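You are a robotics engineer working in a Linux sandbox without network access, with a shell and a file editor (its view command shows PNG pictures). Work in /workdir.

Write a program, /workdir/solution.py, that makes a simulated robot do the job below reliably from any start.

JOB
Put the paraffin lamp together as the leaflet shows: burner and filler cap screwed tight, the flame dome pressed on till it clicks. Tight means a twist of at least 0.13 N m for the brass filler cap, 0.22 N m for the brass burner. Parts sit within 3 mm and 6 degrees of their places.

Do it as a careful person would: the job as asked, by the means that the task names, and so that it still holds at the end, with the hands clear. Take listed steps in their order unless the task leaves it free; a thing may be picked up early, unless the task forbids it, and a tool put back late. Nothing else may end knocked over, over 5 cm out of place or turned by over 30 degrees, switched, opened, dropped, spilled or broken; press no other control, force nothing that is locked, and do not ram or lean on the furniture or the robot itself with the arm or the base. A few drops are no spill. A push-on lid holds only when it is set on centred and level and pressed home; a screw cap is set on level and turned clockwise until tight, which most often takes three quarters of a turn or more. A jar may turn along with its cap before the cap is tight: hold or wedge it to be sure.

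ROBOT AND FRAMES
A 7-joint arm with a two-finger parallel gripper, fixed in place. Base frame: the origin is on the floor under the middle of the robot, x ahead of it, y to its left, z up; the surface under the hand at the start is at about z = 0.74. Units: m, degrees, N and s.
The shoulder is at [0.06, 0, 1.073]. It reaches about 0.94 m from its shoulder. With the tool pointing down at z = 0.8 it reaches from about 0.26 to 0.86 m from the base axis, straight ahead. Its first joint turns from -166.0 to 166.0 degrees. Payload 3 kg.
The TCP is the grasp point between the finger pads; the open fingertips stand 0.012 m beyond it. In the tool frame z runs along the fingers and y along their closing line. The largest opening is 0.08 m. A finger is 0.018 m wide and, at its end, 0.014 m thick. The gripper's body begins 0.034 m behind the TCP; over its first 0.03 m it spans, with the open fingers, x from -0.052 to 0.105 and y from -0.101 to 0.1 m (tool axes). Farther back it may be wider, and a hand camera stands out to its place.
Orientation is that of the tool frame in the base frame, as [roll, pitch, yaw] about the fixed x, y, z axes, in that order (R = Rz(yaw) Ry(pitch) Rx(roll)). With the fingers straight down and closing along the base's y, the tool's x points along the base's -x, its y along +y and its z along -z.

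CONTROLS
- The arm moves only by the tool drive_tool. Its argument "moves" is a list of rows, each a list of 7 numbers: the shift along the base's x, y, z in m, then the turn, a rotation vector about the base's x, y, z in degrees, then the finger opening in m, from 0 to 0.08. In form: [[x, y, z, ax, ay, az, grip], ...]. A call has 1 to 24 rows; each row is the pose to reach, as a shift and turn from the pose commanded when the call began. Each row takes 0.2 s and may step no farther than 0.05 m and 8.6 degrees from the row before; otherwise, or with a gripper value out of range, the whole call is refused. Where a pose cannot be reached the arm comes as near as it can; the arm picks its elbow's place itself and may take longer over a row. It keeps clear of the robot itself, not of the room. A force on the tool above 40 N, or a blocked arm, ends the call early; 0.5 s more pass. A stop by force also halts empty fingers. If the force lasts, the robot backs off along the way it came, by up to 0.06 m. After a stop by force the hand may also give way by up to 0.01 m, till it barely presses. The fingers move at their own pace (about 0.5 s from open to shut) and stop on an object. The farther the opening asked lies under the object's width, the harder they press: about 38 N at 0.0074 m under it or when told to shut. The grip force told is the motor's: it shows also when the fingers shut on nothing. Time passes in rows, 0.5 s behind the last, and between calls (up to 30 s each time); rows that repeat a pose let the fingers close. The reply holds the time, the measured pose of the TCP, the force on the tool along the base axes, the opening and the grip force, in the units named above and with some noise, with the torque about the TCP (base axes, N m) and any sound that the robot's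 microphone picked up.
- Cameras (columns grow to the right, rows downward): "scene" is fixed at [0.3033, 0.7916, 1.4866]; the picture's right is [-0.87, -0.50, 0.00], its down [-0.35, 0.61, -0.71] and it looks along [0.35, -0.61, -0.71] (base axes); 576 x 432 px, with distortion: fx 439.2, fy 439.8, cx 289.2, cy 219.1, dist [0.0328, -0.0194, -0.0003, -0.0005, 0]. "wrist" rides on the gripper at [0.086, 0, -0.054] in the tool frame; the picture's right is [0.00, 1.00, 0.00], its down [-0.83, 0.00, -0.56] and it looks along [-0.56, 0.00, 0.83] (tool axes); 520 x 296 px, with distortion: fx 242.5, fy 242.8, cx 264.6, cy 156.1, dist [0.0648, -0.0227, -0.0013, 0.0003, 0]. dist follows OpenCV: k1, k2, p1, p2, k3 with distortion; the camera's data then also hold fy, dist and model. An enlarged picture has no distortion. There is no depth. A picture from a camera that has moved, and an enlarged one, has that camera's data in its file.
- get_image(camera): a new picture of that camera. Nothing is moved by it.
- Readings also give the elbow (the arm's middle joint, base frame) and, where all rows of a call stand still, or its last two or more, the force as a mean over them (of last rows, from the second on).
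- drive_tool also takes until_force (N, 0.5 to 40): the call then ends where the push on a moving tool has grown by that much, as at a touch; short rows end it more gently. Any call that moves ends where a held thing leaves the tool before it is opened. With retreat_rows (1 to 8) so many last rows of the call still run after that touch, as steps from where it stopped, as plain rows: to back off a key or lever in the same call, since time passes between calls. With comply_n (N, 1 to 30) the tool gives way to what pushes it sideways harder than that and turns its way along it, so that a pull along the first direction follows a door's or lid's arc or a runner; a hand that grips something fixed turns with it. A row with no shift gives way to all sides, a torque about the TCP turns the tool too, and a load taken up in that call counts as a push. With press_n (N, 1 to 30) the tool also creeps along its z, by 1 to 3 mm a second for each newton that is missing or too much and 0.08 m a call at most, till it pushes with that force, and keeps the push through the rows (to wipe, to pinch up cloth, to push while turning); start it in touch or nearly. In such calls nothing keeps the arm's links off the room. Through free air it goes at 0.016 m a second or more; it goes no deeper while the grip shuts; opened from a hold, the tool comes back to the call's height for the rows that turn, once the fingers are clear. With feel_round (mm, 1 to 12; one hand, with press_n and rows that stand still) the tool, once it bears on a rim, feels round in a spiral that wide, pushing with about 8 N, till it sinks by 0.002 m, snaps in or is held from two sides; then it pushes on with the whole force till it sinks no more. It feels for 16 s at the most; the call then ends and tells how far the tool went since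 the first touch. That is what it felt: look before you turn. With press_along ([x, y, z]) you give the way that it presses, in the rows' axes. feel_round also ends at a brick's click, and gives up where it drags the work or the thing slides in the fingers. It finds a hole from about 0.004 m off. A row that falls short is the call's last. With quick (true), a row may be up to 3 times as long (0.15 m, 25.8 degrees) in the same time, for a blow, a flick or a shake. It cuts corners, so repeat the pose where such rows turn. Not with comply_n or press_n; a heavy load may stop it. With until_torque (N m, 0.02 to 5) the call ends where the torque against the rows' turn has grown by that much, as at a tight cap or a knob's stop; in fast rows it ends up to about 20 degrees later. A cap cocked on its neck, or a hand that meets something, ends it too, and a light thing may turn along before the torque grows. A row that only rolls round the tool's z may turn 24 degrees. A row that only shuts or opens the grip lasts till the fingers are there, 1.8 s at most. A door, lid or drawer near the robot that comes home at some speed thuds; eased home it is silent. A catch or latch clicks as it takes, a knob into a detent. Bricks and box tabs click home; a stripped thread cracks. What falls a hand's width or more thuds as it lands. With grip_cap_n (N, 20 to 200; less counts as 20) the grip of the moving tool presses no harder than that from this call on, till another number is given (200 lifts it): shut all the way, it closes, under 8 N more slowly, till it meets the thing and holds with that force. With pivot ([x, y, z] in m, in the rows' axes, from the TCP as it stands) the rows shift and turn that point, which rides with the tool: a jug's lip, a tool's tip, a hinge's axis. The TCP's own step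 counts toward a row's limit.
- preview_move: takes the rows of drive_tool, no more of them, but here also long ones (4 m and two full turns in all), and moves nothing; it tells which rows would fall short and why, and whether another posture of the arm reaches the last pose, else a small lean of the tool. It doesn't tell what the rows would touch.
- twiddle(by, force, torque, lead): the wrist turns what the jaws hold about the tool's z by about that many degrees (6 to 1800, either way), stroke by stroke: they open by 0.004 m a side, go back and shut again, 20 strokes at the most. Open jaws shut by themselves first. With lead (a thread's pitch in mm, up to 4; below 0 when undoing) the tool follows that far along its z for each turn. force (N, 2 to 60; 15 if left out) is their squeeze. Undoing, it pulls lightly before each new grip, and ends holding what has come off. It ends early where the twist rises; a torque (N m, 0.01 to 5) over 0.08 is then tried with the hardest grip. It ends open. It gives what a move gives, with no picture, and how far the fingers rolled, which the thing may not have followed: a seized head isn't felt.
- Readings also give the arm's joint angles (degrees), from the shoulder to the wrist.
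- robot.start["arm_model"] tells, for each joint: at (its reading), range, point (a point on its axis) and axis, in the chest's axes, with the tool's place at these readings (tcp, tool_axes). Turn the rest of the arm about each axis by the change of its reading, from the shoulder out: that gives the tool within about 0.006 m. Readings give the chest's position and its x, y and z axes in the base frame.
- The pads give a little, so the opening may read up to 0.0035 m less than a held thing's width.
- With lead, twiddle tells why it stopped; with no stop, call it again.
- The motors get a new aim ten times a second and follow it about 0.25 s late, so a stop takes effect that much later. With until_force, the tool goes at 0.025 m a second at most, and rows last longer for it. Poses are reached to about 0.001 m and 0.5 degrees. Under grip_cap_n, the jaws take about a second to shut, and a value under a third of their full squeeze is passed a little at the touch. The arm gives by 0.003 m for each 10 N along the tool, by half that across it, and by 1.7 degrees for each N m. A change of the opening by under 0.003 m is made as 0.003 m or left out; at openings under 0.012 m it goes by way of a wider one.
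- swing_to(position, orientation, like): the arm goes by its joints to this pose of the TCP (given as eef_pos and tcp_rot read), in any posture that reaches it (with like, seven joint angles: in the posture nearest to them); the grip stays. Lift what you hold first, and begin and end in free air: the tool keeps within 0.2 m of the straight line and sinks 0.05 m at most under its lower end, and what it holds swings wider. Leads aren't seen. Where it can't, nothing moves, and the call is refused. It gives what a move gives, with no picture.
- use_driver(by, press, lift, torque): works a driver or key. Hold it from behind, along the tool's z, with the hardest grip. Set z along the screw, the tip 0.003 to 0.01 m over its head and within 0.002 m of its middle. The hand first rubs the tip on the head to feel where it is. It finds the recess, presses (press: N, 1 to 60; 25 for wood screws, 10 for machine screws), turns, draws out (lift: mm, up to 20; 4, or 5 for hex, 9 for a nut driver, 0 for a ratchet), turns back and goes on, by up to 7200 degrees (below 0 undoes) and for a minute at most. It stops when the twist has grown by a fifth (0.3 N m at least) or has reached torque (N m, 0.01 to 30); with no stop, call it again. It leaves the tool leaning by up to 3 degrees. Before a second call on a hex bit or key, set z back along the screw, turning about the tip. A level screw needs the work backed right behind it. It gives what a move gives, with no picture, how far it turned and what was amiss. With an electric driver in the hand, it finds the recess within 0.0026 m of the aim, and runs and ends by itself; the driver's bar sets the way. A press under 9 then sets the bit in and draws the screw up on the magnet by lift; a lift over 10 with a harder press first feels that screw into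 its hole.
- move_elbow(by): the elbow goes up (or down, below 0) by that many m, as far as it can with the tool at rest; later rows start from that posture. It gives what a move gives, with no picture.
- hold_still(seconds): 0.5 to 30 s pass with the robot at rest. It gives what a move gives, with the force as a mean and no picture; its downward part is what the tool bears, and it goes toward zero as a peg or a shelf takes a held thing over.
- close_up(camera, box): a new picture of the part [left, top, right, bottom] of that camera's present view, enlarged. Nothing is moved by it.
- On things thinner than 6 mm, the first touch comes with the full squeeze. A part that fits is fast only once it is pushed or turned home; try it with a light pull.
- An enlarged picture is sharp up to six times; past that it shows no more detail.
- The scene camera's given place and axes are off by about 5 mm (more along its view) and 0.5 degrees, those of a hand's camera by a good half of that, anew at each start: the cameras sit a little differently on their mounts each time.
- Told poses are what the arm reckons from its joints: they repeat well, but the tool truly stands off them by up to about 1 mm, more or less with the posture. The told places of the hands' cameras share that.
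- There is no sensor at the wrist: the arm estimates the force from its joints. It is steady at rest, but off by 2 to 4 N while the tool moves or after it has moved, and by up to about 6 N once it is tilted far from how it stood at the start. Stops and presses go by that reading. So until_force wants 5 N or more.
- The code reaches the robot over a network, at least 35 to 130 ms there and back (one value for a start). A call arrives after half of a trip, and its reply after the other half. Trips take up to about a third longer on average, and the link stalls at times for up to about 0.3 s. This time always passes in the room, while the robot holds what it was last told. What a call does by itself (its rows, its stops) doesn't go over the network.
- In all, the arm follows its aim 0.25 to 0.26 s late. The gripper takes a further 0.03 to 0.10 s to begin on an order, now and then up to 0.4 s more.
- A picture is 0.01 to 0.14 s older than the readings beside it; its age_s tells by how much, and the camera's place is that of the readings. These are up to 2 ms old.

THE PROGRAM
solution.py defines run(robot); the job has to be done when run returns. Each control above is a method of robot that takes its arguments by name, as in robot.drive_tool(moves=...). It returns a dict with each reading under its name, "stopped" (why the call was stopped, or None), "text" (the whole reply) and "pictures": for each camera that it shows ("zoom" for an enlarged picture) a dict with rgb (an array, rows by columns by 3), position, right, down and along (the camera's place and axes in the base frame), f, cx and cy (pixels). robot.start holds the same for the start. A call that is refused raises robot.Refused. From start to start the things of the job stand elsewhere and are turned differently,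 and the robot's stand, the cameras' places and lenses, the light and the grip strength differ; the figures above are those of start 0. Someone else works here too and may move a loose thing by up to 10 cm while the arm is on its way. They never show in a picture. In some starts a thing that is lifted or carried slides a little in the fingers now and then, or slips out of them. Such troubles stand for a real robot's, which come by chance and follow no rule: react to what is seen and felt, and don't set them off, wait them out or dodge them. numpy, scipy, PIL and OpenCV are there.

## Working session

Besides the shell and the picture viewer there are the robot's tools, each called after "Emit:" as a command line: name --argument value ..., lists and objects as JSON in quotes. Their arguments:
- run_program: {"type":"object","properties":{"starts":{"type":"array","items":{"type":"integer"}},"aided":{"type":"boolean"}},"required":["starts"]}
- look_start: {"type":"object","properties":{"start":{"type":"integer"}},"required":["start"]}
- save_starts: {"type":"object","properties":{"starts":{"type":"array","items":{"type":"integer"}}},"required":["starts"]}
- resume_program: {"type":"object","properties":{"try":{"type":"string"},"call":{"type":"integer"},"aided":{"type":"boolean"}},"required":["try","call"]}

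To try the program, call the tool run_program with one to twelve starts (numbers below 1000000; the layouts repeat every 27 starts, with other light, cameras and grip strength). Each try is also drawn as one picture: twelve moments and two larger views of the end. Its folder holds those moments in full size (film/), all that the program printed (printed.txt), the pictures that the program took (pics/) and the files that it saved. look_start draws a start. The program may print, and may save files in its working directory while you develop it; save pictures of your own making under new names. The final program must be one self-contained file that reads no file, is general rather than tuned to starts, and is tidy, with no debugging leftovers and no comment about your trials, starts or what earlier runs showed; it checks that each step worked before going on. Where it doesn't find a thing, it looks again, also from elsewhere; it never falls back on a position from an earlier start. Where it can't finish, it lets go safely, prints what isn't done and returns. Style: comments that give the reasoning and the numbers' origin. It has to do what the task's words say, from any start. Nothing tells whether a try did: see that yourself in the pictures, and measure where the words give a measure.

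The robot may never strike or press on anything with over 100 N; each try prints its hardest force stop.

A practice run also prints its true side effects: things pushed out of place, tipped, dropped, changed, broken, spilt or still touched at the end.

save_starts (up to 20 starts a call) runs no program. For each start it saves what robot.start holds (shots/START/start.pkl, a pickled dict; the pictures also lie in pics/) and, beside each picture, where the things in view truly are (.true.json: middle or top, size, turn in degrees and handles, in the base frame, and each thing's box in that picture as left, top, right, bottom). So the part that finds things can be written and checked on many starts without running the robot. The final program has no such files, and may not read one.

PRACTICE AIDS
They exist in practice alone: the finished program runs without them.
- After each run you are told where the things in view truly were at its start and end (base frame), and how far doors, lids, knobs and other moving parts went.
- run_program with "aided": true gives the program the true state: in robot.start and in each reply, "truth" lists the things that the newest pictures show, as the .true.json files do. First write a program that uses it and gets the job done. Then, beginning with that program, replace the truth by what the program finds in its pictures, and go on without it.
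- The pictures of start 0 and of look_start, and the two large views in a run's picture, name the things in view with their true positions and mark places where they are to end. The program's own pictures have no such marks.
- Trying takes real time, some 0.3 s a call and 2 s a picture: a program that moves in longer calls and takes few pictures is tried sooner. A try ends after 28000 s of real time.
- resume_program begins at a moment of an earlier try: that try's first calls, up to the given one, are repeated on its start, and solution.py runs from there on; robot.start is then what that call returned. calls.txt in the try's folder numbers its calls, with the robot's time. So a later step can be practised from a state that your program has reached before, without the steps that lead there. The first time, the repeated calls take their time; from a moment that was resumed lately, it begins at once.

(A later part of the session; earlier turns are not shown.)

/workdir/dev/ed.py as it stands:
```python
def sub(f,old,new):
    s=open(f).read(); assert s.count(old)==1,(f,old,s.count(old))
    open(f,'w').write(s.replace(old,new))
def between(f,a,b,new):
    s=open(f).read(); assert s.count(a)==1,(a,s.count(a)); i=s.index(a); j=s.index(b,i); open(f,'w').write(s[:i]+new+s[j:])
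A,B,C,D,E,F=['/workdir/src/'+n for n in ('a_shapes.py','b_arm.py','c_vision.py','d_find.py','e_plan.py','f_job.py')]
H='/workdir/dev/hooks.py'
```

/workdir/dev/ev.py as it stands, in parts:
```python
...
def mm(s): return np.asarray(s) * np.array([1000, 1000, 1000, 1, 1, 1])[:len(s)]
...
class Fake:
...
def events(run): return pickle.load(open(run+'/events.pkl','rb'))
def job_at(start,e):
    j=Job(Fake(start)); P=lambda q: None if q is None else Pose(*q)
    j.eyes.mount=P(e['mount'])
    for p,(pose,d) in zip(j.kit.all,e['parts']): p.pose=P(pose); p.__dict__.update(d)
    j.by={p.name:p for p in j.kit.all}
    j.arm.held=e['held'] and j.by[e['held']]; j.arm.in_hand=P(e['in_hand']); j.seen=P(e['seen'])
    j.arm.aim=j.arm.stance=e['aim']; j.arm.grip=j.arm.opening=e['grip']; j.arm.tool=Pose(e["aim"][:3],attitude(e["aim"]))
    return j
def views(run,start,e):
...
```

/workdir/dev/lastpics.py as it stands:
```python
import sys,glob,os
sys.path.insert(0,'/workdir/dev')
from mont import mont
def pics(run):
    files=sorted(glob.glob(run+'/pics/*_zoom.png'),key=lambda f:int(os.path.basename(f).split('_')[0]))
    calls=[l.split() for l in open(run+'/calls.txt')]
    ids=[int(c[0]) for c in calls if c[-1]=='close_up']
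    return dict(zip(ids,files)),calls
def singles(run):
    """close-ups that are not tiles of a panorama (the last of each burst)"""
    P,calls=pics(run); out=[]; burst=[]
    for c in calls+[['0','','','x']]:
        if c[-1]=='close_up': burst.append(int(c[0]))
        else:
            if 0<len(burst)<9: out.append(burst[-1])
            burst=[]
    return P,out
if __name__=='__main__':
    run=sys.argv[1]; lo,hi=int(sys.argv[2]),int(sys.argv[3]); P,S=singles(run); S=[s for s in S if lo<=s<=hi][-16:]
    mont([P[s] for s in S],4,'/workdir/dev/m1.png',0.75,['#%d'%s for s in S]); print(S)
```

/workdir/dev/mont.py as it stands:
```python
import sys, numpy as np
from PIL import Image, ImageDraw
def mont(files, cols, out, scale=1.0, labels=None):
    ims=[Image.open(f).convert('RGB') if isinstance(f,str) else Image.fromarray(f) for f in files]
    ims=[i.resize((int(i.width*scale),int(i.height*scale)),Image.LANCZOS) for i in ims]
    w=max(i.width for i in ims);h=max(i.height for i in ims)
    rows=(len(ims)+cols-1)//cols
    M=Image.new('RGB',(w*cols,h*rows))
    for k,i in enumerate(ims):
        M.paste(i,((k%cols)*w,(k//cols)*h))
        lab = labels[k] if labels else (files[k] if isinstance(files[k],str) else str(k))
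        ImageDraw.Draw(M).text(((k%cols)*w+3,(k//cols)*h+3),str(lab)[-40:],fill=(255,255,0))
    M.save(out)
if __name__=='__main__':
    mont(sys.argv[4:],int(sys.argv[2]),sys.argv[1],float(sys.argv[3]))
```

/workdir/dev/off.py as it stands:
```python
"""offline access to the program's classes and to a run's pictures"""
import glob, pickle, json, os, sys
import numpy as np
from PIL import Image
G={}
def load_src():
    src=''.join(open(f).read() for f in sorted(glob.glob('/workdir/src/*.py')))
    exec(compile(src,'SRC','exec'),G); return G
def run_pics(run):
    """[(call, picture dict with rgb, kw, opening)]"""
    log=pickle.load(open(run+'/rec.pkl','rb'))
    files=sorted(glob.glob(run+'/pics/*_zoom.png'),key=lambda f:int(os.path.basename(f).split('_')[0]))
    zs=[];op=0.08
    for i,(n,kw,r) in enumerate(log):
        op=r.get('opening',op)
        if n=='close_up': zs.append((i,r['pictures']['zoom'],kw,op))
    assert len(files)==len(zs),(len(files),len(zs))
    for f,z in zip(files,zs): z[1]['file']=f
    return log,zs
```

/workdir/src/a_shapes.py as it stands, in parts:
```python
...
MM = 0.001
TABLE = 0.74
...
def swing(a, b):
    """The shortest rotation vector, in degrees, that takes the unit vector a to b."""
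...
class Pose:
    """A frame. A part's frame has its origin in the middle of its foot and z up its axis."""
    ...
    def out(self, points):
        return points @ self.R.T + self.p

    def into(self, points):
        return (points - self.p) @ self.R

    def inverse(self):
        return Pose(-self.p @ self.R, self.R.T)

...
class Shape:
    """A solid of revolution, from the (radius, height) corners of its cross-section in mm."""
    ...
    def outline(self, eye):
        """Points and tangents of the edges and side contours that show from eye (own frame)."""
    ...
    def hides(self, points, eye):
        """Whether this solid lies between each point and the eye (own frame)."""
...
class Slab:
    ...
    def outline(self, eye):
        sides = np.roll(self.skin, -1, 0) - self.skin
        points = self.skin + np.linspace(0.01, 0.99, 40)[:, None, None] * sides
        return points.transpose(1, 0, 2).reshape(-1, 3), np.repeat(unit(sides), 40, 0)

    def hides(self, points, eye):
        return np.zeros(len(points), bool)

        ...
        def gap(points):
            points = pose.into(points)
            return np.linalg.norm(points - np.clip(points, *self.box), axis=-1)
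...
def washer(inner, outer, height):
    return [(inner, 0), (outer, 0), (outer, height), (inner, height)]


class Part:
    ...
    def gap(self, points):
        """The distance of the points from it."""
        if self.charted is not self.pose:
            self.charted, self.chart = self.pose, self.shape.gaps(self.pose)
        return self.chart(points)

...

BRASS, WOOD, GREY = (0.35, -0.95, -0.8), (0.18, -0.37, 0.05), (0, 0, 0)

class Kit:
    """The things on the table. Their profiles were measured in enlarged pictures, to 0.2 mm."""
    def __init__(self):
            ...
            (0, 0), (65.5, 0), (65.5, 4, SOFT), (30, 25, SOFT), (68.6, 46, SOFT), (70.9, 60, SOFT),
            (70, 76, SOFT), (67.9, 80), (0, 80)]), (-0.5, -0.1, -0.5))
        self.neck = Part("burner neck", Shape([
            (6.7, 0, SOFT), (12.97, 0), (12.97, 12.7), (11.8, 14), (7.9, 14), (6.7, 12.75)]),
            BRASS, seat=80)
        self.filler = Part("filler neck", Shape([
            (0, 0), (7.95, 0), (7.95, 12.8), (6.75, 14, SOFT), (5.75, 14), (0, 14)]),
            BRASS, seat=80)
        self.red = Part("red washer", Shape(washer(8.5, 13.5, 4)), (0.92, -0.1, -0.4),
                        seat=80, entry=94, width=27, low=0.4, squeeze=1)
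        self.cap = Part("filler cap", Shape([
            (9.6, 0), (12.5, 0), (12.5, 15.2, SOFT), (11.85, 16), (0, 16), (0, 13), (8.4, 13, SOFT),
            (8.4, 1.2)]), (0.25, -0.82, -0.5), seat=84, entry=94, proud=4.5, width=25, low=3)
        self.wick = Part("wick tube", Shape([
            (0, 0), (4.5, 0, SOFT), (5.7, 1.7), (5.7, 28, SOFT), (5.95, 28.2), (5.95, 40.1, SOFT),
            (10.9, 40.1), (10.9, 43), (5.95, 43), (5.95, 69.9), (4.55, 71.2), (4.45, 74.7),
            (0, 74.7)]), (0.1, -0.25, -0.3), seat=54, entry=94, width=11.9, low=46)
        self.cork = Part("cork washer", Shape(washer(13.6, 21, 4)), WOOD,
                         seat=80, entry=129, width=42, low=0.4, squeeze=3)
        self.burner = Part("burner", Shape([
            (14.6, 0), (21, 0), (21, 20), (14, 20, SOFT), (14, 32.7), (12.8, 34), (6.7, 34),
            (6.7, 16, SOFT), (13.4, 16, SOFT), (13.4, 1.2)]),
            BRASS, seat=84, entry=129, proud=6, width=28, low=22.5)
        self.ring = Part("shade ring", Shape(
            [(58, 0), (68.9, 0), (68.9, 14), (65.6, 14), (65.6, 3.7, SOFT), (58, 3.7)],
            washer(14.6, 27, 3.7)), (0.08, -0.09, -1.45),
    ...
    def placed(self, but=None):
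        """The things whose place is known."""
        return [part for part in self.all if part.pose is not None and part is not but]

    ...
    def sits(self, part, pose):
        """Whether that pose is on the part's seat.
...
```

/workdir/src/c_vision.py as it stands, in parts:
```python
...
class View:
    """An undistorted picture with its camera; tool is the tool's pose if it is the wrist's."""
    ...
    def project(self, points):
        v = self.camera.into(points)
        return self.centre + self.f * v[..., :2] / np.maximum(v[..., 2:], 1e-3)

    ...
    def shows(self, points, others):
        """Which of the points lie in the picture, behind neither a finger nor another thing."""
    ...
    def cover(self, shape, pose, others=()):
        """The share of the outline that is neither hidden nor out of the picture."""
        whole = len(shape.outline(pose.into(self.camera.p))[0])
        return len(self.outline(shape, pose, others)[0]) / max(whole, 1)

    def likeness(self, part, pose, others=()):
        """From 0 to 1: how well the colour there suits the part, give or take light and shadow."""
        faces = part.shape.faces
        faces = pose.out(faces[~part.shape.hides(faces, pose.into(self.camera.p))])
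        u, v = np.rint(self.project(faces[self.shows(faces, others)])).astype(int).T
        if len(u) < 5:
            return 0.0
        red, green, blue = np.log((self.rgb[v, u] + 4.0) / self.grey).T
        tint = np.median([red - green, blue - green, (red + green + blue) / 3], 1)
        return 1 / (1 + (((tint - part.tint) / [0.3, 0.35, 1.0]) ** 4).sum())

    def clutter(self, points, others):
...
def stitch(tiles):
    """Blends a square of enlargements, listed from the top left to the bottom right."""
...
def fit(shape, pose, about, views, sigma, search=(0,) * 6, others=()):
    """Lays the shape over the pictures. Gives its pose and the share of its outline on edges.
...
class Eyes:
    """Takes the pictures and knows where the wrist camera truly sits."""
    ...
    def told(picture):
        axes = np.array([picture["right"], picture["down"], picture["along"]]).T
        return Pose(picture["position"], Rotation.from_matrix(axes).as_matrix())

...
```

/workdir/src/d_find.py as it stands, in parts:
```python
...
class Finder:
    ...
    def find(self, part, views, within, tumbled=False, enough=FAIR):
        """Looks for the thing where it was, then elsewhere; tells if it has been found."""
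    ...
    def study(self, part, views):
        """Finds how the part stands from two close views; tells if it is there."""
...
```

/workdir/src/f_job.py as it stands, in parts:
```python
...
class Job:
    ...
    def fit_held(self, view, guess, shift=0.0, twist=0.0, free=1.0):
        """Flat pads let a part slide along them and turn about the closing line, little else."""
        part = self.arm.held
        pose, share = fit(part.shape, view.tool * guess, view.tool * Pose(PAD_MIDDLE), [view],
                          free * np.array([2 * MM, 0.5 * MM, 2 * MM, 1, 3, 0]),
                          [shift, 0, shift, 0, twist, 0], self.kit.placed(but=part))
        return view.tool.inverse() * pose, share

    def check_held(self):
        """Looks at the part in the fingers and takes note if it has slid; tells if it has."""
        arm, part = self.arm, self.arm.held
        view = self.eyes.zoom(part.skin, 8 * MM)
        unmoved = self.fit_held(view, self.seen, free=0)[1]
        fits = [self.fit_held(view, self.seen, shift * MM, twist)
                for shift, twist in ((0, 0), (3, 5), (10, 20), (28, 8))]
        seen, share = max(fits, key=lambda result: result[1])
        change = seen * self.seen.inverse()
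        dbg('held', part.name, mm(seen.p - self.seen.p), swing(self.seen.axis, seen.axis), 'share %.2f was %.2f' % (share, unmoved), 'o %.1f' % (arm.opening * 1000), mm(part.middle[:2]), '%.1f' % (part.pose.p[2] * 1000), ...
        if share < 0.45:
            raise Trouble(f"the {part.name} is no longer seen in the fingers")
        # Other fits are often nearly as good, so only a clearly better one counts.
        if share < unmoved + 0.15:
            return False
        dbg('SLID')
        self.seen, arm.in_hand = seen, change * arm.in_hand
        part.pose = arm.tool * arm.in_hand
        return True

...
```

```bash
cd /workdir && cat > dev/raw.py <<'EOF'
"""offline views of a run without hooks, with the state of a checkpoint of the same start"""
import sys; sys.path.insert(0,'/workdir/dev')
from ev import *
from lastpics import pics
def job_ck(path):
    ck=pickle.load(open(path,'rb')); j=Job(Fake(ck['start'])); P=lambda q: None if q is None else Pose(*q)
    j.eyes.mount=P(ck['mount']); j.finder.usual=ck.get('usual',0)
    for p,(pose,d) in zip(j.kit.all,ck['parts']): p.pose=P(pose); p.__dict__.update(d)
    j.by={p.name:p for p in j.kit.all}; j.arm.aim=j.arm.stance=ck['aim']
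    return j
def raw_views(run,j):
    F,calls=pics(run)
    def get(i,op=0.08):
        if isinstance(i,list): return stitch([get(k) for k in i])
        p=json.load(open(F[i][:-3]+'json')); p['rgb']=np.array(Image.open(F[i]).convert('RGB'))
        tool=Eyes.told(p)*j.eyes.told_mount.inverse()
        return View(p,tool*j.eyes.mount,j.eyes.grey['wrist'],tool,op)
    panos=[];b=[]
    for c in calls+[['0','x']]:
        if c[-1]=='close_up': b.append(int(c[0]))
        else:
            if len(b)>=9: panos.append(b[-9:])
            b=[]
    return get,panos
def draw(v,items):
    im=np.ascontiguousarray(v.rgb.copy())
    for shape,pose in items:
        for u in v.project(v.outline(shape,pose)[0]): cv2.circle(im,(int(round(u[0])),int(round(u[1]))),0,(0,255,255),-1)
    return im
EOF
cat > /tmp/t1.py <<'EOF'
import sys; sys.path.insert(0,'/workdir/dev')
from raw import *
from mont import mont
j=job_ck('runs/045_start109/ck_cork_washer.pkl'); get,panos=raw_views('runs/044_start109',j)
print([p[0] for p in panos])
kit=j.kit; cork=kit.cork
for p in kit.all: print(p.name, mm(p.pose.p))
V=[get(p) for p in panos if 360<p[0]<400]
t=get(359).tool; print('tool',mm(t.p))
cork.pose=Pose(np.r_[t.p[:2],TABLE]); cork.fell=True
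for p in kit.all:
    if p is not cork and not p.on_lamp and p is not kit.leaflet: j.finder.find(p,V,0.2)
j.finder.find(cork,V,0.2,True)
mont([draw(v,[(p.shape,p.pose) for p in kit.all]) for v in V],2,'dev/m1.png',0.58)
EOF
python /tmp/t1.py
```

```text
[3, 14, 27, 127, 138, 150, 305, 317, 329, 366, 378, 390, 412, 424, 436, 458, 470, 482, 505, 516, 529, 551, 563, 575, 596, 607, 620, 631, 642, 653, 664, 686, 698, 710, 732, 745, 757, 781, 792, 804, 826, 838, 850]
tank [679.2 215.  739.9]
burner neck [679.9 214.8 820.2]
filler neck [638.1 182.1 820.2]
leaflet [893.2 355.8 873.3]
shade [ 668. -214.  740.]
shade ring [761.  -23.3 740. ]
glass chimney [714.3 387.  740.5]
wick block [528.9 349.9 740. ]
chimney holder [625.4 360.  740. ]
cork washer [449.8 114.3 753.1]
washer board [465.9  93.6 744.1]
burner [620.4 456.8 740. ]
flame dome [582.8 534.8 740. ]
wick tube [679.9 214.8 794.2]
filler cap [638.1 182.1 824.2]
red washer [637.7 182.2 820.2]
tool [552.  160.3 782.4]
find shade 0.91 (array([ 668. , -213.5,  739.2]), 0) 
find shade ring 0.78 (array([761.6, -24.3, 737.9]), 0) 
find glass chimney 0.62 (array([714.2, 386.8, 740.7]), 0) 
find wick block 0.86 (array([529.6, 348.9, 739.8]), 0) 
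find chimney holder 0.86 (array([625.5, 359.9, 739.4]), 0) 
find washer board 0.93 (array([464.6,  95.5, 744.6]), 0) 
find burner 0.84 (array([621.4, 456.1, 739.1]), 0) 
find flame dome 0.72 (array([582.8, 534.5, 739.3]), 0) 
suspects [(array([ 600., -420.]), np.float64(4.0)), (array([ 600., -360.]), np.float64(3.9)), (array([ 540., -300.]), np.float64(3.8)), (array([ 540., -360.]), np.float64(3.8))]
find cork washer 0.60 (array([643. , 198.3, 834.2]), 38) 
```

View /workdir/dev/m1.png

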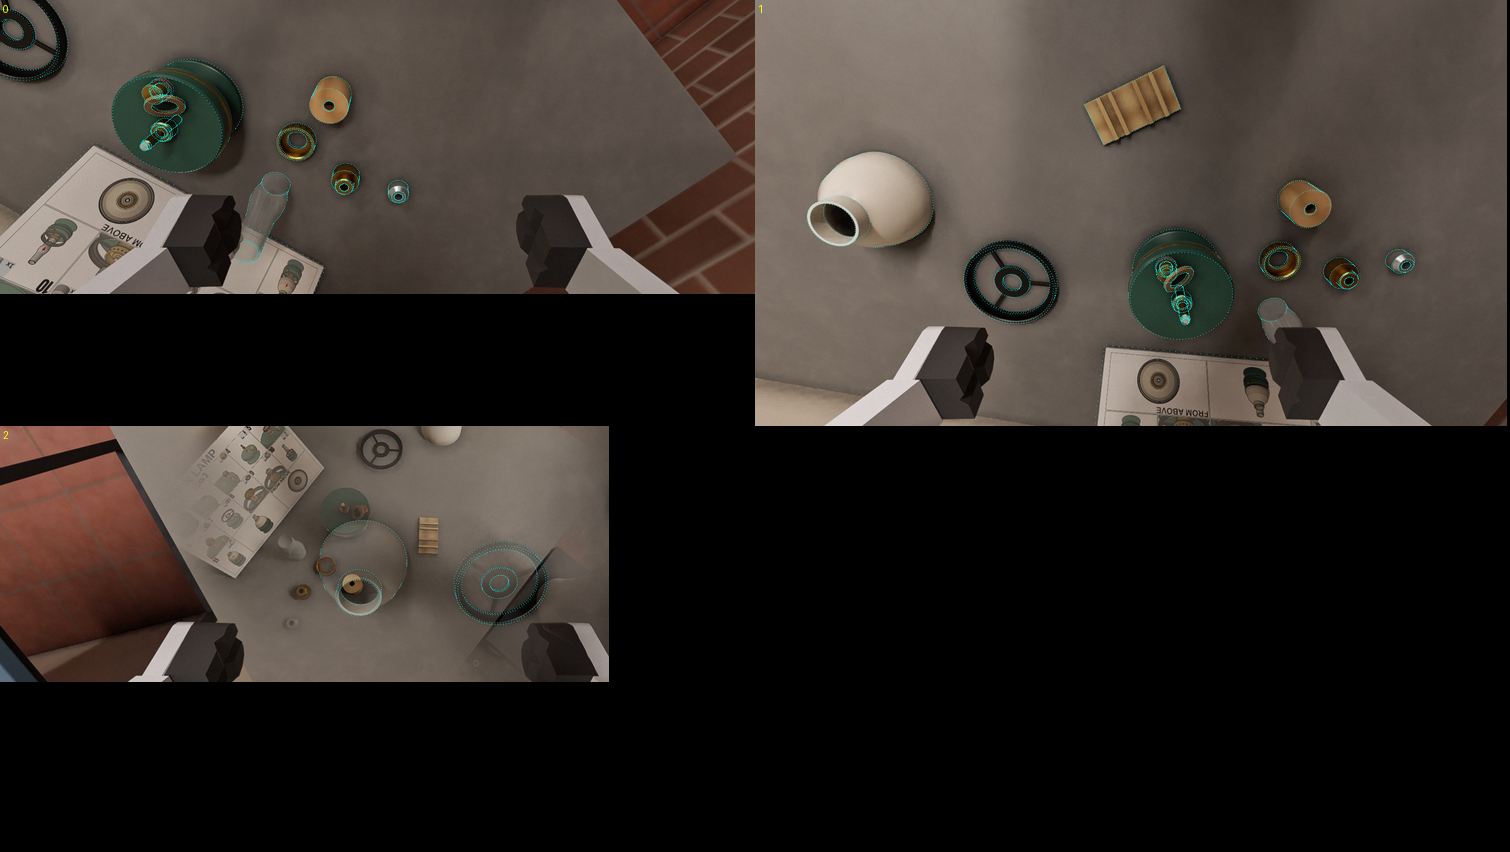

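```bash
cd /workdir && python - <<'EOF'
import sys; sys.path.insert(0,'dev')
from ed import *
sub('dev/raw.py',"if c[-1]=='close_up': b.append(int(c[0]))","if c[-1]=='close_up': b+=[int(c[0])]*(Image.open(F[int(c[0])]).width==520)")
EOF
cat > /tmp/t1.py <<'EOF'
import sys; sys.path.insert(0,'/workdir/dev')
from raw import *
from mont import mont
import time
j=job_ck('runs/045_start109/ck_cork_washer.pkl'); get,panos=raw_views('runs/044_start109',j)
print([p[0] for p in panos])
kit=j.kit; cork=kit.cork
t=get(359).tool
for lo in (360,410,455,500,550):
    V=[get(p) for p in panos if lo<p[0]][:3]
    cork.pose=Pose(np.r_[t.p[:2],TABLE]); cork.fell=True
    t0=time.time(); j.finder.find(cork,V,0.2,True); print(time.time()-t0)
    if lo==410: keep=cork.pose
cork.pose=keep
V=[get(449),get(452)]
print(j.finder.study(cork,V))
mont([draw(v,[(p.shape,p.pose) for p in kit.all]) for v in V],2,'dev/m1.png',1.4)
EOF
python /tmp/t1.py
```

```text
[3, 14, 26, 127, 138, 149, 305, 317, 328, 366, 378, 389, 412, 424, 435, 458, 470, 481, 505, 516, 528, 551, 563, 574, 596, 607, 619, 631, 642, 653, 664, 686, 698, 709, 732, 745, 756, 781, 792, 803, 826, 838, 849]
suspects [(array([180., 900.]), np.float64(0.6)), (array([180., 960.]), np.float64(0.3)), (array([180., 840.]), np.float64(0.2)), (array([120., 840.]), np.float64(0.2))]
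find cork washer 0.66 (array([136.7, 692.9, 752.5]), 48) 
4.788713693618774
suspects [(array([180., 900.]), np.float64(0.5)), (array([180., 960.]), np.float64(0.3)), (array([120., 720.]), np.float64(0.1)), (array([120., 780.]), np.float64(0.1))]
find cork washer 0.65 (array([136.3, 693.1, 752. ]), 48) 
4.535773038864136
suspects [(array([ 300., -600.]), np.float64(0.1)), (array([ 300., -540.]), np.float64(0.1)), (array([ 360., -600.]), np.float64(0.1)), (array([ 360., -540.]), np.float64(0.0))]
find cork washer 0.60 (array([643.2, 198.3, 833.9]), 38) 
4.992671489715576
suspects [(array([180., 900.]), np.float64(0.5)), (array([180., 960.]), np.float64(0.3)), (array([120., 720.]), np.float64(0.2)), (array([ 60., 720.]), np.float64(0.2))]
find cork washer 0.60 (array([643.5, 198.5, 833.6]), 37) 
4.8890838623046875
suspects [(array([180., 960.]), np.float64(0.3)), (array([180., 900.]), np.float64(0.3)), (array([300., 240.]), np.float64(0.1)), (array([ 240., -480.]), np.float64(0.1))]
find cork washer 0.55 (array([643.1, 198.1, 834.3]), 38) 
4.817306280136108
study cork washer 0.00 [136.3 693.1 755.7] moved [0. 0. 0.] tilt 48.5 
False
```

```bash
cd /workdir && cat > /tmp/t1.py <<'EOF'
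import sys; sys.path.insert(0,'/workdir/dev')
from raw import *
from mont import mont
import time
j=job_ck('runs/045_start109/ck_cork_washer.pkl'); get,panos=raw_views('runs/044_start109',j)
kit=j.kit; cork=kit.cork
t=get(359).tool
V=[get(p) for p in panos if 410<p[0]][:3]
cork.pose=Pose(np.r_[t.p[:2],TABLE]); cork.fell=True; cork.missed=[np.array([.1365,.693,.754])]
j.finder.find(cork,V,0.2,True)
V=[get(449),get(452)]
ims=[draw(v,[(cork.shape,cork.pose)]) for v in V]
f=j.finder; J=f.judge
def judge(part,pose,views,*a):
    r=J(part,pose,views,*a)
    o=kit.placed(but=part)
    print('judge',len(views),'%.2f'%r[0],mm(r[1].p),round(r[1].tilt),'gaps',[ (p.name,round(float(p.gap(r[1].out(part.shape.middle)))*1000)) for p in o if p.on_lamp], 'like',[round(v.likeness(part,r[1],o),2) for v in views],'cover',[round(v.cover(part.shape,r[1],o),2) for v in views]); return r
f.judge=judge
print(j.finder.study(cork,V))
mont(ims+[draw(v,[(p.shape,p.pose) for p in kit.all]) for v in V],2,'dev/m1.png',1.4)
EOF
python /tmp/t1.py
```

```text
suspects [(array([180., 900.]), np.float64(0.5)), (array([180., 960.]), np.float64(0.3)), (array([120., 720.]), np.float64(0.1)), (array([120., 780.]), np.float64(0.1))]
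find cork washer 0.58 (array([643.4, 198.3, 833.8]), 37) 
judge 2 0.40 [644.3 198.6 832.1] 37 gaps [('tank', 14), ('burner neck', 25), ('filler neck', 11), ('wick tube', 27), ('filler cap', 6), ('red washer', 11)] like [np.float64(0.46), np.float64(0.45)] cover [1.0, 1.0]
judge 2 0.40 [644.3 198.6 832.1] 37 gaps [('tank', 14), ('burner neck', 25), ('filler neck', 11), ('wick tube', 27), ('filler cap', 6), ('red washer', 11)] like [np.float64(0.46), np.float64(0.45)] cover [1.0, 1.0]
judge 1 0.25 [642.3 196.1 835.1] 73 gaps [('tank', 16), ('burner neck', 28), ('filler neck', 10), ('wick tube', 29), ('filler cap', 4), ('red washer', 13)] like [np.float64(0.49)] cover [0.81]
judge 1 0.40 [644.1 198.5 832.4] 37 gaps [('tank', 14), ('burner neck', 25), ('filler neck', 11), ('wick tube', 27), ('filler cap', 6), ('red washer', 11)] like [np.float64(0.48)] cover [1.0]
judge 1 0.00 [642.7 182.3 831.4] 48 gaps [('tank', 13), ('burner neck', 37), ('filler neck', 0), ('wick tube', 39), ('filler cap', 0), ('red washer', 10)] like [np.float64(0.38)] cover [0.62]
judge 1 0.02 [628.  177.9 841.4] 42 gaps [('tank', 23), ('burner neck', 53), ('filler neck', 10), ('wick tube', 54), ('filler cap', 3), ('red washer', 19)] like [np.float64(0.05)] cover [0.91]
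judge 1 0.09 [637.  182.2 839.8] 68 gaps [('tank', 21), ('burner neck', 43), ('filler neck', 7), ('wick tube', 44), ('filler cap', 1), ('red washer', 18)] like [np.float64(0.29)] cover [0.74]
judge 1 0.38 [644.3 198.6 832.2] 37 gaps [('tank', 14), ('burner neck', 25), ('filler neck', 11), ('wick tube', 27), ('filler cap', 6), ('red washer', 11)] like [np.float64(0.43)] cover [1.0]
judge 1 0.22 [646.7 199.5 837.6] 75 gaps [('tank', 18), ('burner neck', 25), ('filler neck', 11), ('wick tube', 26), ('filler cap', 5), ('red washer', 15)] like [np.float64(0.46)] cover [0.77]
judge 1 0.38 [644.8 198.3 832.9] 37 gaps [('tank', 15), ('burner neck', 25), ('filler neck', 11), ('wick tube', 27), ('filler cap', 6), ('red washer', 12)] like [np.float64(0.43)] cover [1.0]
judge 1 0.18 [647.3 199.2 838.9] 76 gaps [('tank', 19), ('burner neck', 24), ('filler neck', 12), ('wick tube', 25), ('filler cap', 5), ('red washer', 16)] like [np.float64(0.4)] cover [0.78]
judge 1 0.12 [646.7 201.3 838.2] 65 gaps [('tank', 19), ('burner neck', 23), ('filler neck', 13), ('wick tube', 24), ('filler cap', 7), ('red washer', 16)] like [np.float64(0.37)] cover [0.82]
judge 2 0.00 [651.5 213.7 809.8] 70 gaps [('tank', 0), ('burner neck', 15), ('filler neck', 28), ('wick tube', 17), ('filler cap', 23), ('red washer', 22)] like [np.float64(0.33), np.float64(0.3)] cover [0.33, 0.38]
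judge 2 0.40 [644.3 198.6 832.1] 37 gaps [('tank', 14), ('burner neck', 25), ('filler neck', 11), ('wick tube', 27), ('filler cap', 6), ('red washer', 11)] like [np.float64(0.46), np.float64(0.45)] cover [1.0, 1.0]
judge 2 0.40 [644.3 198.6 832.1] 37 gaps [('tank', 14), ('burner neck', 25), ('filler neck', 11), ('wick tube', 27), ('filler cap', 6), ('red washer', 11)] like [np.float64(0.46), np.float64(0.45)] cover [1.0, 1.0]
judge 2 0.20 [644.1 201.2 833.2] 74 gaps [('tank', 14), ('burner neck', 25), ('filler neck', 11), ('wick tube', 27), ('filler cap', 6), ('red washer', 11)] like [np.float64(0.05), np.float64(0.42)] cover [0.69, 0.73]
judge 2 0.40 [645.2 200.9 835.3] 143 gaps [('tank', 14), ('burner neck', 25), ('filler neck', 11), ('wick tube', 27), ('filler cap', 6), ('red washer', 11)] like [np.float64(0.46), np.float64(0.45)] cover [1.0, 1.0]
study cork washer 0.40 [644.3 198.6 832.1] moved [ 0.9  0.3 -1.7] tilt 37.2 
False
```

```bash
cd /workdir && cat > dev/t_tint.py <<'EOF'
import sys; sys.path.insert(0,'/workdir/dev')
from ev import *
import collections
R=collections.defaultdict(list)
def tint(v,part,pose,others):
    faces = part.shape.faces
    faces = pose.out(faces[~part.shape.hides(faces, pose.into(v.camera.p))])
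    u, w = np.rint(v.project(faces[v.shows(faces, others)])).astype(int).T
    if len(u)<5: return None
    red, green, blue = np.log((v.rgb[w, u] + 4.0) / v.grey).T
    return np.median([red - green, blue - green, (red + green + blue) / 3], 1)
for run in sys.argv[1:]:
    try: start,E=events(run)
    except Exception: continue
    n=0
    for e in E:
        if e['kind']!='study': continue
        j=job_at(start,e); part=j.by[e['args'][0]]; k=j.kit.all.index(part)
        if e['after'][k] is None or np.allclose(e['after'][k][0],e['parts'][k][0][0]): continue
        pose=Pose(*e['after'][k]); get=views(run,start,e)
        for i in e['args'][1][1]:
            t=tint(get(i),part,pose,j.kit.placed(but=part))
            if t is not None: R[part.name,'seat' if j.kit.sits(part,pose) else 'tilted' if pose.tilt>10 else 'table'].append(t)
np.set_printoptions(precision=2)
pickle.dump(dict(R),open('/tmp/tints.pkl','wb'))
kit=Kit(); by={p.name:p for p in kit.all}
for k in sorted(R):
    a=np.array(R[k]); like=1/(1+(((a-by[k[0]].tint)/[0.3,0.35,1.0])**4).sum(1))
    print('%-16s %-7s n=%3d'%(*k,len(a)),'set',by[k[0]].tint,'med',np.median(a,0),'lo',np.percentile(a,2,axis=0),'hi',np.percentile(a,98,axis=0),'like p5 %.2f'%np.percentile(like,5))
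EOF
time python dev/t_tint.py runs/03[1-9]_start* runs/04[05]_start* runs/029_start*
```

```text
Traceback (most recent call last):
  File "/workdir/dev/t_tint.py", line 20, in <module>
    pose=Pose(*e['after'][k]); get=views(run,start,e)
                                   ~~~~~^^^^^^^^^^^^^
  File "/workdir/dev/ev.py", line 21, in views
    log,zs=run_pics(run)
           ~~~~~~~~^^^^^
  File "/workdir/dev/off.py", line 17, in run_pics
    assert len(files)==len(zs),(len(files),len(zs))
           ^^^^^^^^^^^^^^^^^^^
AssertionError: (7, 6)

real	1m2.418s
user	1m0.426s
sys	0m0.676s
```

```bash
cd /workdir && python - <<'EOF'
import sys; sys.path.insert(0,'dev')
from ed import *
sub('dev/t_tint.py',"    try: start,E=events(run)\n","    try: start,E=events(run); run_pics(run)\n")
EOF
time python dev/t_tint.py runs/03[1-9]_start* runs/04[05]_start* runs/029_start*
```

```text
burner           seat    n= 88 set [ 0.35 -0.95 -0.8 ] med [ 0.36 -1.04 -0.97] lo [ 0.29 -1.12 -1.65] hi [ 0.53 -0.97 -0.38] like p5 0.74
burner           table   n= 58 set [ 0.35 -0.95 -0.8 ] med [ 0.36 -1.04 -1.1 ] lo [ 0.28 -1.1  -1.74] hi [ 0.62 -0.93 -0.62] like p5 0.48
burner           tilted  n=  4 set [ 0.35 -0.95 -0.8 ] med [ 0.3  -0.93 -1.07] lo [ 0.29 -1.03 -1.29] hi [ 0.36 -0.7  -1.01] like p5 0.77
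chimney holder   seat    n= 38 set [ 0.35 -0.95 -0.8 ] med [ 0.43 -1.08 -1.21] lo [ 0.31 -1.18 -1.68] hi [ 0.62 -1.01 -0.77] like p5 0.51
chimney holder   table   n= 46 set [ 0.35 -0.95 -0.8 ] med [ 0.41 -1.06 -1.32] lo [ 0.32 -1.13 -1.81] hi [ 0.63 -0.99 -0.9 ] like p5 0.48
cork washer      seat    n= 44 set [ 0.18 -0.37  0.05] med [ 0.29 -0.42 -0.42] lo [ 0.25 -0.46 -0.84] hi [ 0.32 -0.36 -0.14] like p5 0.66
cork washer      table   n= 46 set [ 0.18 -0.37  0.05] med [ 0.3  -0.41 -0.2 ] lo [ 0.23 -0.45 -0.47] hi [ 0.32 -0.36  0.08] like p5 0.91
filler cap       seat    n= 96 set [ 0.25 -0.82 -0.5 ] med [ 0.3  -0.99 -0.91] lo [ 0.23 -1.09 -1.65] hi [ 0.42 -0.82 -0.3 ] like p5 0.43
filler cap       table   n= 92 set [ 0.25 -0.82 -0.5 ] med [ 0.3  -0.92 -0.84] lo [ 0.23 -1.16 -1.21] hi [ 0.37 -0.74 -0.3 ] like p5 0.56
filler cap       tilted  n= 44 set [ 0.25 -0.82 -0.5 ] med [ 0.34 -1.03 -0.95] lo [ 0.21 -1.19 -1.35] hi [ 0.5  -0.56 -0.4 ] like p5 0.35
flame dome       seat    n= 76 set [0 0 0] med [ 0.04 -0.03 -0.29] lo [-0.   -0.06 -0.75] hi [0.11 0.02 0.09] like p5 0.84
flame dome       table   n= 50 set [0 0 0] med [ 0.06 -0.05 -0.4 ] lo [ 0.02 -0.1  -0.96] hi [ 0.14  0.02 -0.06] like p5 0.65
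glass chimney    seat    n= 36 set [-0.05  0.    0.15] med [-0.03  0.01 -0.17] lo [-0.11 -0.01 -0.38] hi [-0.02  0.04  0.21] like p5 0.94
glass chimney    table   n= 46 set [-0.05  0.    0.15] med [-0.03  0.01 -0.21] lo [-0.1  0.  -0.4] hi [-0.02  0.04  0.2 ] like p5 0.92
glass chimney    tilted  n=  8 set [-0.05  0.    0.15] med [-0.04  0.01 -0.05] lo [-0.04  0.01 -0.13] hi [-0.03  0.01  0.02] like p5 0.99
red washer       seat    n= 58 set [ 0.92 -0.1  -0.4 ] med [ 1.06 -0.14 -0.81] lo [ 0.97 -0.17 -1.25] hi [ 1.16 -0.09 -0.48] like p5 0.65
red washer       table   n= 68 set [ 0.92 -0.1  -0.4 ] med [ 1.05 -0.12 -0.59] lo [ 0.9  -0.16 -1.08] hi [ 1.17 -0.08 -0.14] like p5 0.73
red washer       tilted  n= 44 set [ 0.92 -0.1  -0.4 ] med [ 1.01 -0.11 -0.54] lo [ 0.89 -0.19 -1.15] hi [ 1.15 -0.08 -0.29] like p5 0.83
shade            seat    n= 36 set [-0.05  0.    0.45] med [-0.02 -0.01  0.21] lo [-0.08 -0.05 -0.07] hi [0.01 0.03 0.52] like p5 0.95
shade            table   n= 38 set [-0.05  0.    0.45] med [-0.03  0.    0.4 ] lo [-0.09 -0.03  0.11] hi [0.   0.05 0.72] like p5 0.99
shade ring       seat    n= 38 set [ 0.08 -0.09 -1.45] med [ 0.08 -0.09 -2.17] lo [ 0.04 -0.14 -2.7 ] hi [ 0.13 -0.05 -1.66] like p5 0.41
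shade ring       table   n= 50 set [ 0.08 -0.09 -1.45] med [ 0.08 -0.07 -1.81] lo [ 0.04 -0.11 -2.13] hi [ 0.12 -0.02 -1.4 ] like p5 0.86
shade ring       tilted  n=  6 set [ 0.08 -0.09 -1.45] med [ 0.14 -0.03 -0.79] lo [ 0.03 -0.11 -1.03] hi [0.41 0.01 0.31] like p5 0.10
wick tube        seat    n= 44 set [ 0.1  -0.25 -0.3 ] med [ 0.08 -0.73 -0.56] lo [ 0.01 -0.87 -0.89] hi [ 0.18 -0.6  -0.22] like p5 0.11
wick tube        table   n= 60 set [ 0.1  -0.25 -0.3 ] med [ 0.14 -0.28 -0.57] lo [ 0.03 -0.56 -0.95] hi [ 0.24 -0.12 -0.11] like p5 0.66
wick tube        tilted  n= 24 set [ 0.1  -0.25 -0.3 ] med [ 0.05 -0.1  -0.14] lo [-0.02 -0.39 -0.72] hi [ 0.21 -0.02  0.49] like p5 0.70
real	2m13.412s
user	2m11.686s
sys	0m0.804s
```

```bash
cd /workdir && cat > /tmp/t2.py <<'EOF'
import sys; sys.path.insert(0,'/workdir/dev')
from raw import *
from mont import mont
ims=[]
for run,ck,name,a,b,op,guess in (('044_start111','045_start111/ck_wick_tube','wick tube',290,293,0.0119,0.0467+0.012),('044_start109','045_start109/ck_cork_washer','cork washer',356,359,0.041,0.0124)):
    j=job_ck('runs/%s.pkl'%ck); get,panos=raw_views('runs/'+run,j); part=j.by[name]
    v=get(a,op); t=v.tool; print(mm(t.p),t.tilt)
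    pose=Pose(np.r_[(t.p+t.axis*0.003)[:2],TABLE])
    lev=[8*MM,8*MM,0,0,0,0]
    pose,share=fit(part.shape,pose,Pose(pose.out(part.shape.middle)),[v],lev,lev); print(mm(pose.p),share)
    part.pose=pose; j.arm.held=part; j.arm.in_hand=t.inverse()*pose
    j.seen=j.fit_held(v,j.arm.in_hand)[0]; print('in hand',mm(j.arm.in_hand.p),mm(j.seen.p))
    w=get(b,op); print('unmoved',j.fit_held(w,j.seen,free=0)[1])
    ims.append(draw(w,[(part.shape,w.tool*j.seen)]))
    for sh,tw in ((0,0),(3,5),(10,20),(28,8)):
        seen,share=j.fit_held(w,j.seen,sh*MM,tw); print(sh,tw,'%.2f'%share,mm(seen.p-j.seen.p),swing(j.seen.axis,seen.axis))
        if sh>5: ims.append(draw(w,[(part.shape,w.tool*seen)]))
mont(ims,3,'dev/m1.png',1)
EOF
python /tmp/t2.py
```

```text
[702.3 438.9 797.8] 179.93458926491104
[702.5 438.9 740. ] 0.7359831954341337
in hand [-0.2  0.  57.8] [-0.1 -0.3 57.4]
unmoved 0.2826990776033287
0 0 0.38 [-0.   1.3  0.3] [-1.1  0.2 -0. ]
3 5 0.44 [-5.2  0.6 -1. ] [-0.5 -2.7 -0. ]
10 20 0.51 [-12.4   0.2  -0.5] [-0.2 -3.9 -0. ]
28 8 0.36 [-35.3   0.2  18.6] [-0.  -4.9 -0. ]
[552.7 160.8 752. ] 179.77231725051965
[553.5 161.  740. ] 0.8444444444444444
in hand [-0.6 -0.5 12. ] [-0.2 -0.5 11.6]
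unmoved 0.7786276751094394
0 0 0.78 [ 0.1 -0.  -0.1] [ 0.1  0.1 -0. ]
3 5 0.78 [ 0.1 -0.  -0.1] [ 0.1  0.1 -0. ]
10 20 0.78 [ 0.1 -0.  -0.1] [ 0.1  0.  -0. ]
28 8 0.78 [ 0.1 -0.  -0.1] [ 0.1  0.1 -0. ]
```

View /workdir/dev/m1.png

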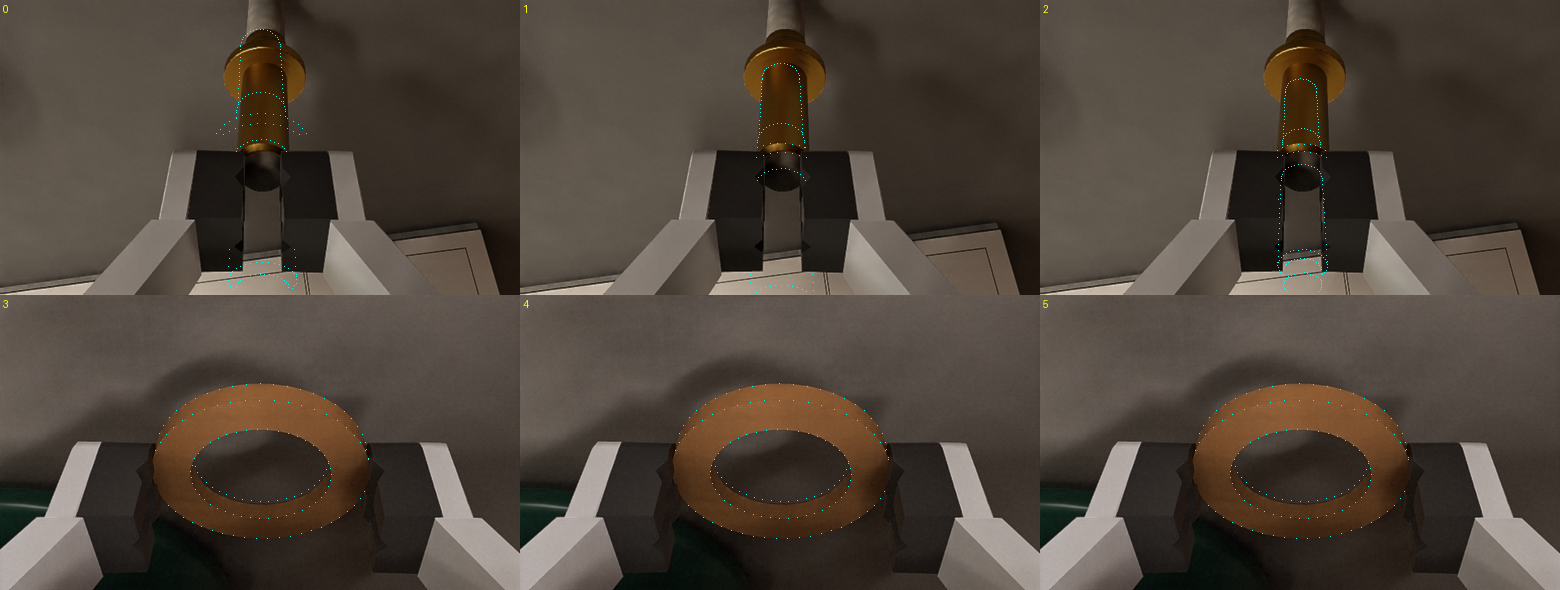

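```bash
cd /workdir && cp -r src dev/src_v2 && python - <<'EOF'
import sys; sys.path.insert(0,'dev')
from ed import *
# colours
sub(A,"BRASS, WOOD, GREY = (0.35, -0.95, -0.8),","BRASS, WOOD, GREY = (0.38, -1.0, -0.8),")
sub(A,"(0.92, -0.1, -0.4),","(1.0, -0.1, -0.4),")
sub(A,"(0.25, -0.82, -0.5), seat=84","(0.3, -0.9, -0.6), seat=84")
sub(A,'Shape(washer(13.6, 21, 4)), WOOD,','Shape(washer(13.6, 21, 4)), (0.28, -0.4, -0.1),')
sub(C,"""        tint = np.median([red - green, blue - green, (red + green + blue) / 3], 1)
        return 1 / (1 + (((tint - part.tint) / [0.3, 0.35, 1.0]) ** 4).sum())
""","""        miss = np.median([red - green, blue - green, (red + green + blue) / 3], 1) - part.tint
        light = 1.0 if miss[2] > 0 else 1.5  # the hand often shades what it looks at
        return 1 / (1 + ((miss / [0.3, 0.35, light]) ** 4).sum())
""")
# slides
sub(F,"""                for shift, twist in ((0, 0), (3, 5), (10, 20), (28, 8))]
""","""                for shift, twist in ((0, 0), (3, 5), (10, 20))]
        # A long slide goes the way the part's weight pulls, and bares more of its outline.
        fits += [self.fit_held(view, Pose(-arm.tool.R[2] * way) * self.seen, 3 * MM, 3)
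                 for way in np.arange(6, 31, 6) * MM]
""")
EOF
cat > dev/t_held.py <<'EOF'
import sys; sys.path.insert(0,'/workdir/dev')
from ev import *
import time
TN = {'tank': 'paraffin lamp tank', 'red washer': 'small red washer', 'filler cap': 'brass filler cap', 'burner': 'brass burner', 'flame dome': 'steel flame dome', 'shade': 'lamp shade'}
n=0
for run in sys.argv[1:]:
    try: start,E=events(run); run_pics(run)
    except Exception: continue
    for e in E:
        if e['kind']!='check_held': continue
        j=job_at(start,e); v=views(run,start,e)(e['last']); part=j.arm.held; n+=1
        un=j.fit_held(v,j.seen,free=0)[1]
        if un>0.85: continue
        t0=time.time()
        near=[j.fit_held(v,j.seen,sh*MM,tw) for sh,tw in ((0,0),(3,5),(10,20))]
        old=max(near+[j.fit_held(v,j.seen,28*MM,8)],key=lambda r:r[1])
        new=max(near+[j.fit_held(v,Pose(-j.arm.tool.R[2]*w)*j.seen,3*MM,3) for w in np.arange(6,31,6)*MM],key=lambda r:r[1])
        t=e['truth'].get(TN.get(part.name,part.name))
        d=lambda r: mm(r[0].p-j.seen.p)*(r[1]>un+0.15)
        if np.abs(d(old)-d(new)).max()>0.7:
            print('%s #%d %s was %.2f | old %.2f %s new %.2f %s | z %.0f true %.0f  %.1fs'%(run[5:],e['last'],part.name,un,old[1],d(old),new[1],d(new),(v.tool*j.arm.in_hand).out(part.shape.skin)[:,2].min()*1000,t['foot_top_z'][0]*1000 if t else 0,time.time()-t0),flush=True)
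print(n)
EOF
sed -i 's/for sh,tw in ((0,0),(3,5),(10,20),(28,8)):/for sh,tw in ((6,3),(12,3),(18,3),(24,3),(30,3)):/; s/j.fit_held(w,j.seen,sh\*MM,tw)/j.fit_held(w,Pose(-w.tool.R[2]*sh*MM)*j.seen,3*MM,tw)/' /tmp/t2.py; python /tmp/t2.py
(python dev/t_held.py runs/03[1-4]_start* > /tmp/h1.txt &  python dev/t_held.py runs/03[7-9]_start* runs/04[05]_start* runs/029_start* > /tmp/h2.txt; wait); cat /tmp/h1.txt /tmp/h2.txt
```

```text
[702.3 438.9 797.8] 179.93458926491104
[702.5 438.9 740. ] 0.7359831954341337
in hand [-0.2  0.  57.8] [-0.1 -0.3 57.4]
unmoved 0.2826990776033287
6 3 0.37 [-6.4  0.9  8.8] [-0.7 -3.4 -0. ]
12 3 0.42 [-4.7  1.2 16. ] [-0.9 -1.7 -0. ]
18 3 0.63 [ 3.3  1.8 22.4] [-1.3  1.3  0. ]
24 3 0.85 [-0.1  1.9 27.5] [-1.4  1.3 -0. ]
30 3 0.83 [-0.1  2.  27.9] [-1.4  1.6  0. ]
[552.7 160.8 752. ] 179.77231725051965
[553.5 161.  740. ] 0.8444444444444444
in hand [-0.6 -0.5 12. ] [-0.2 -0.5 11.6]
unmoved 0.7786276751094394
6 3 0.78 [-0.1 -0.   0.1] [ 0.  -0.2  0. ]
12 3 0.30 [-2.   0.2  9.3] [-0.4  2.3 -0. ]
18 3 0.25 [-1.5 -0.2 14.5] [ 0.4  3.2 -0. ]
24 3 0.22 [-3.   0.3 20.9] [-0.2 -0.5  0. ]
30 3 0.17 [ 5.4  0.1 32.5] [ 0.   3.4 -0. ]
033_start16 #423 wick tube was 0.30 | old 0.61 [-31.9  -0.1  14.7] new 0.52 [ 5.3 -0.  -1.7] | z 858 true 825  0.7s
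033_start16 #427 wick tube was 0.39 | old 0.59 [-37.9  -0.2  13.8] new 0.51 [0. 0. 0.] | z 849 true 817  0.7s
375
037_start19 #95 red washer was 0.12 | old 0.32 [ 2.9 -0.4 27.6] new 0.32 [-0.1 -0.1 33.1] | z 859 true 822  0.5s
037_start19 #96 red washer was 0.16 | old 0.30 [0. 0. 0.] new 0.35 [-0.2 -0.  33.3] | z 860 true 822  0.5s
037_start19 #162 red washer was 0.05 | old 0.72 [-0.8 -0.5 30.1] new 0.77 [ 0.  -0.5 29.4] | z 853 true 822  0.5s
038_start45 #560 shade was 0.27 | old 0.64 [-7.3 -0.3 -4.8] new 0.70 [-5.5 -0.   2.1] | z 864 true 858  0.7s
039_start39 #134 red washer was 0.19 | old 0.37 [1.8 0.  2.1] new 0.39 [ 5.2 -0.1 19.4] | z 775 true 767  0.7s
039_start66 #137 red washer was 0.19 | old 0.36 [-11.2   0.1   6.4] new 0.41 [ 8.8 -0.1 14.3] | z 774 true 767  0.7s
039_start66 #138 red washer was 0.22 | old 0.39 [ 0.7 -0.1  1.6] new 0.46 [ 8.  -0.3 14.3] | z 774 true 767  0.7s
029_start8 #755 wick tube was 0.28 | old 0.53 [ 2.   0.  24.8] new 0.57 [-1.8 -0.2 25.8] | z 783 true 731  0.8s
029_start8 #756 wick tube was 0.31 | old 0.63 [ 1.8 -0.  24. ] new 0.58 [ 1.2 -0.2 21.7] | z 783 true 731  0.8s
485
```

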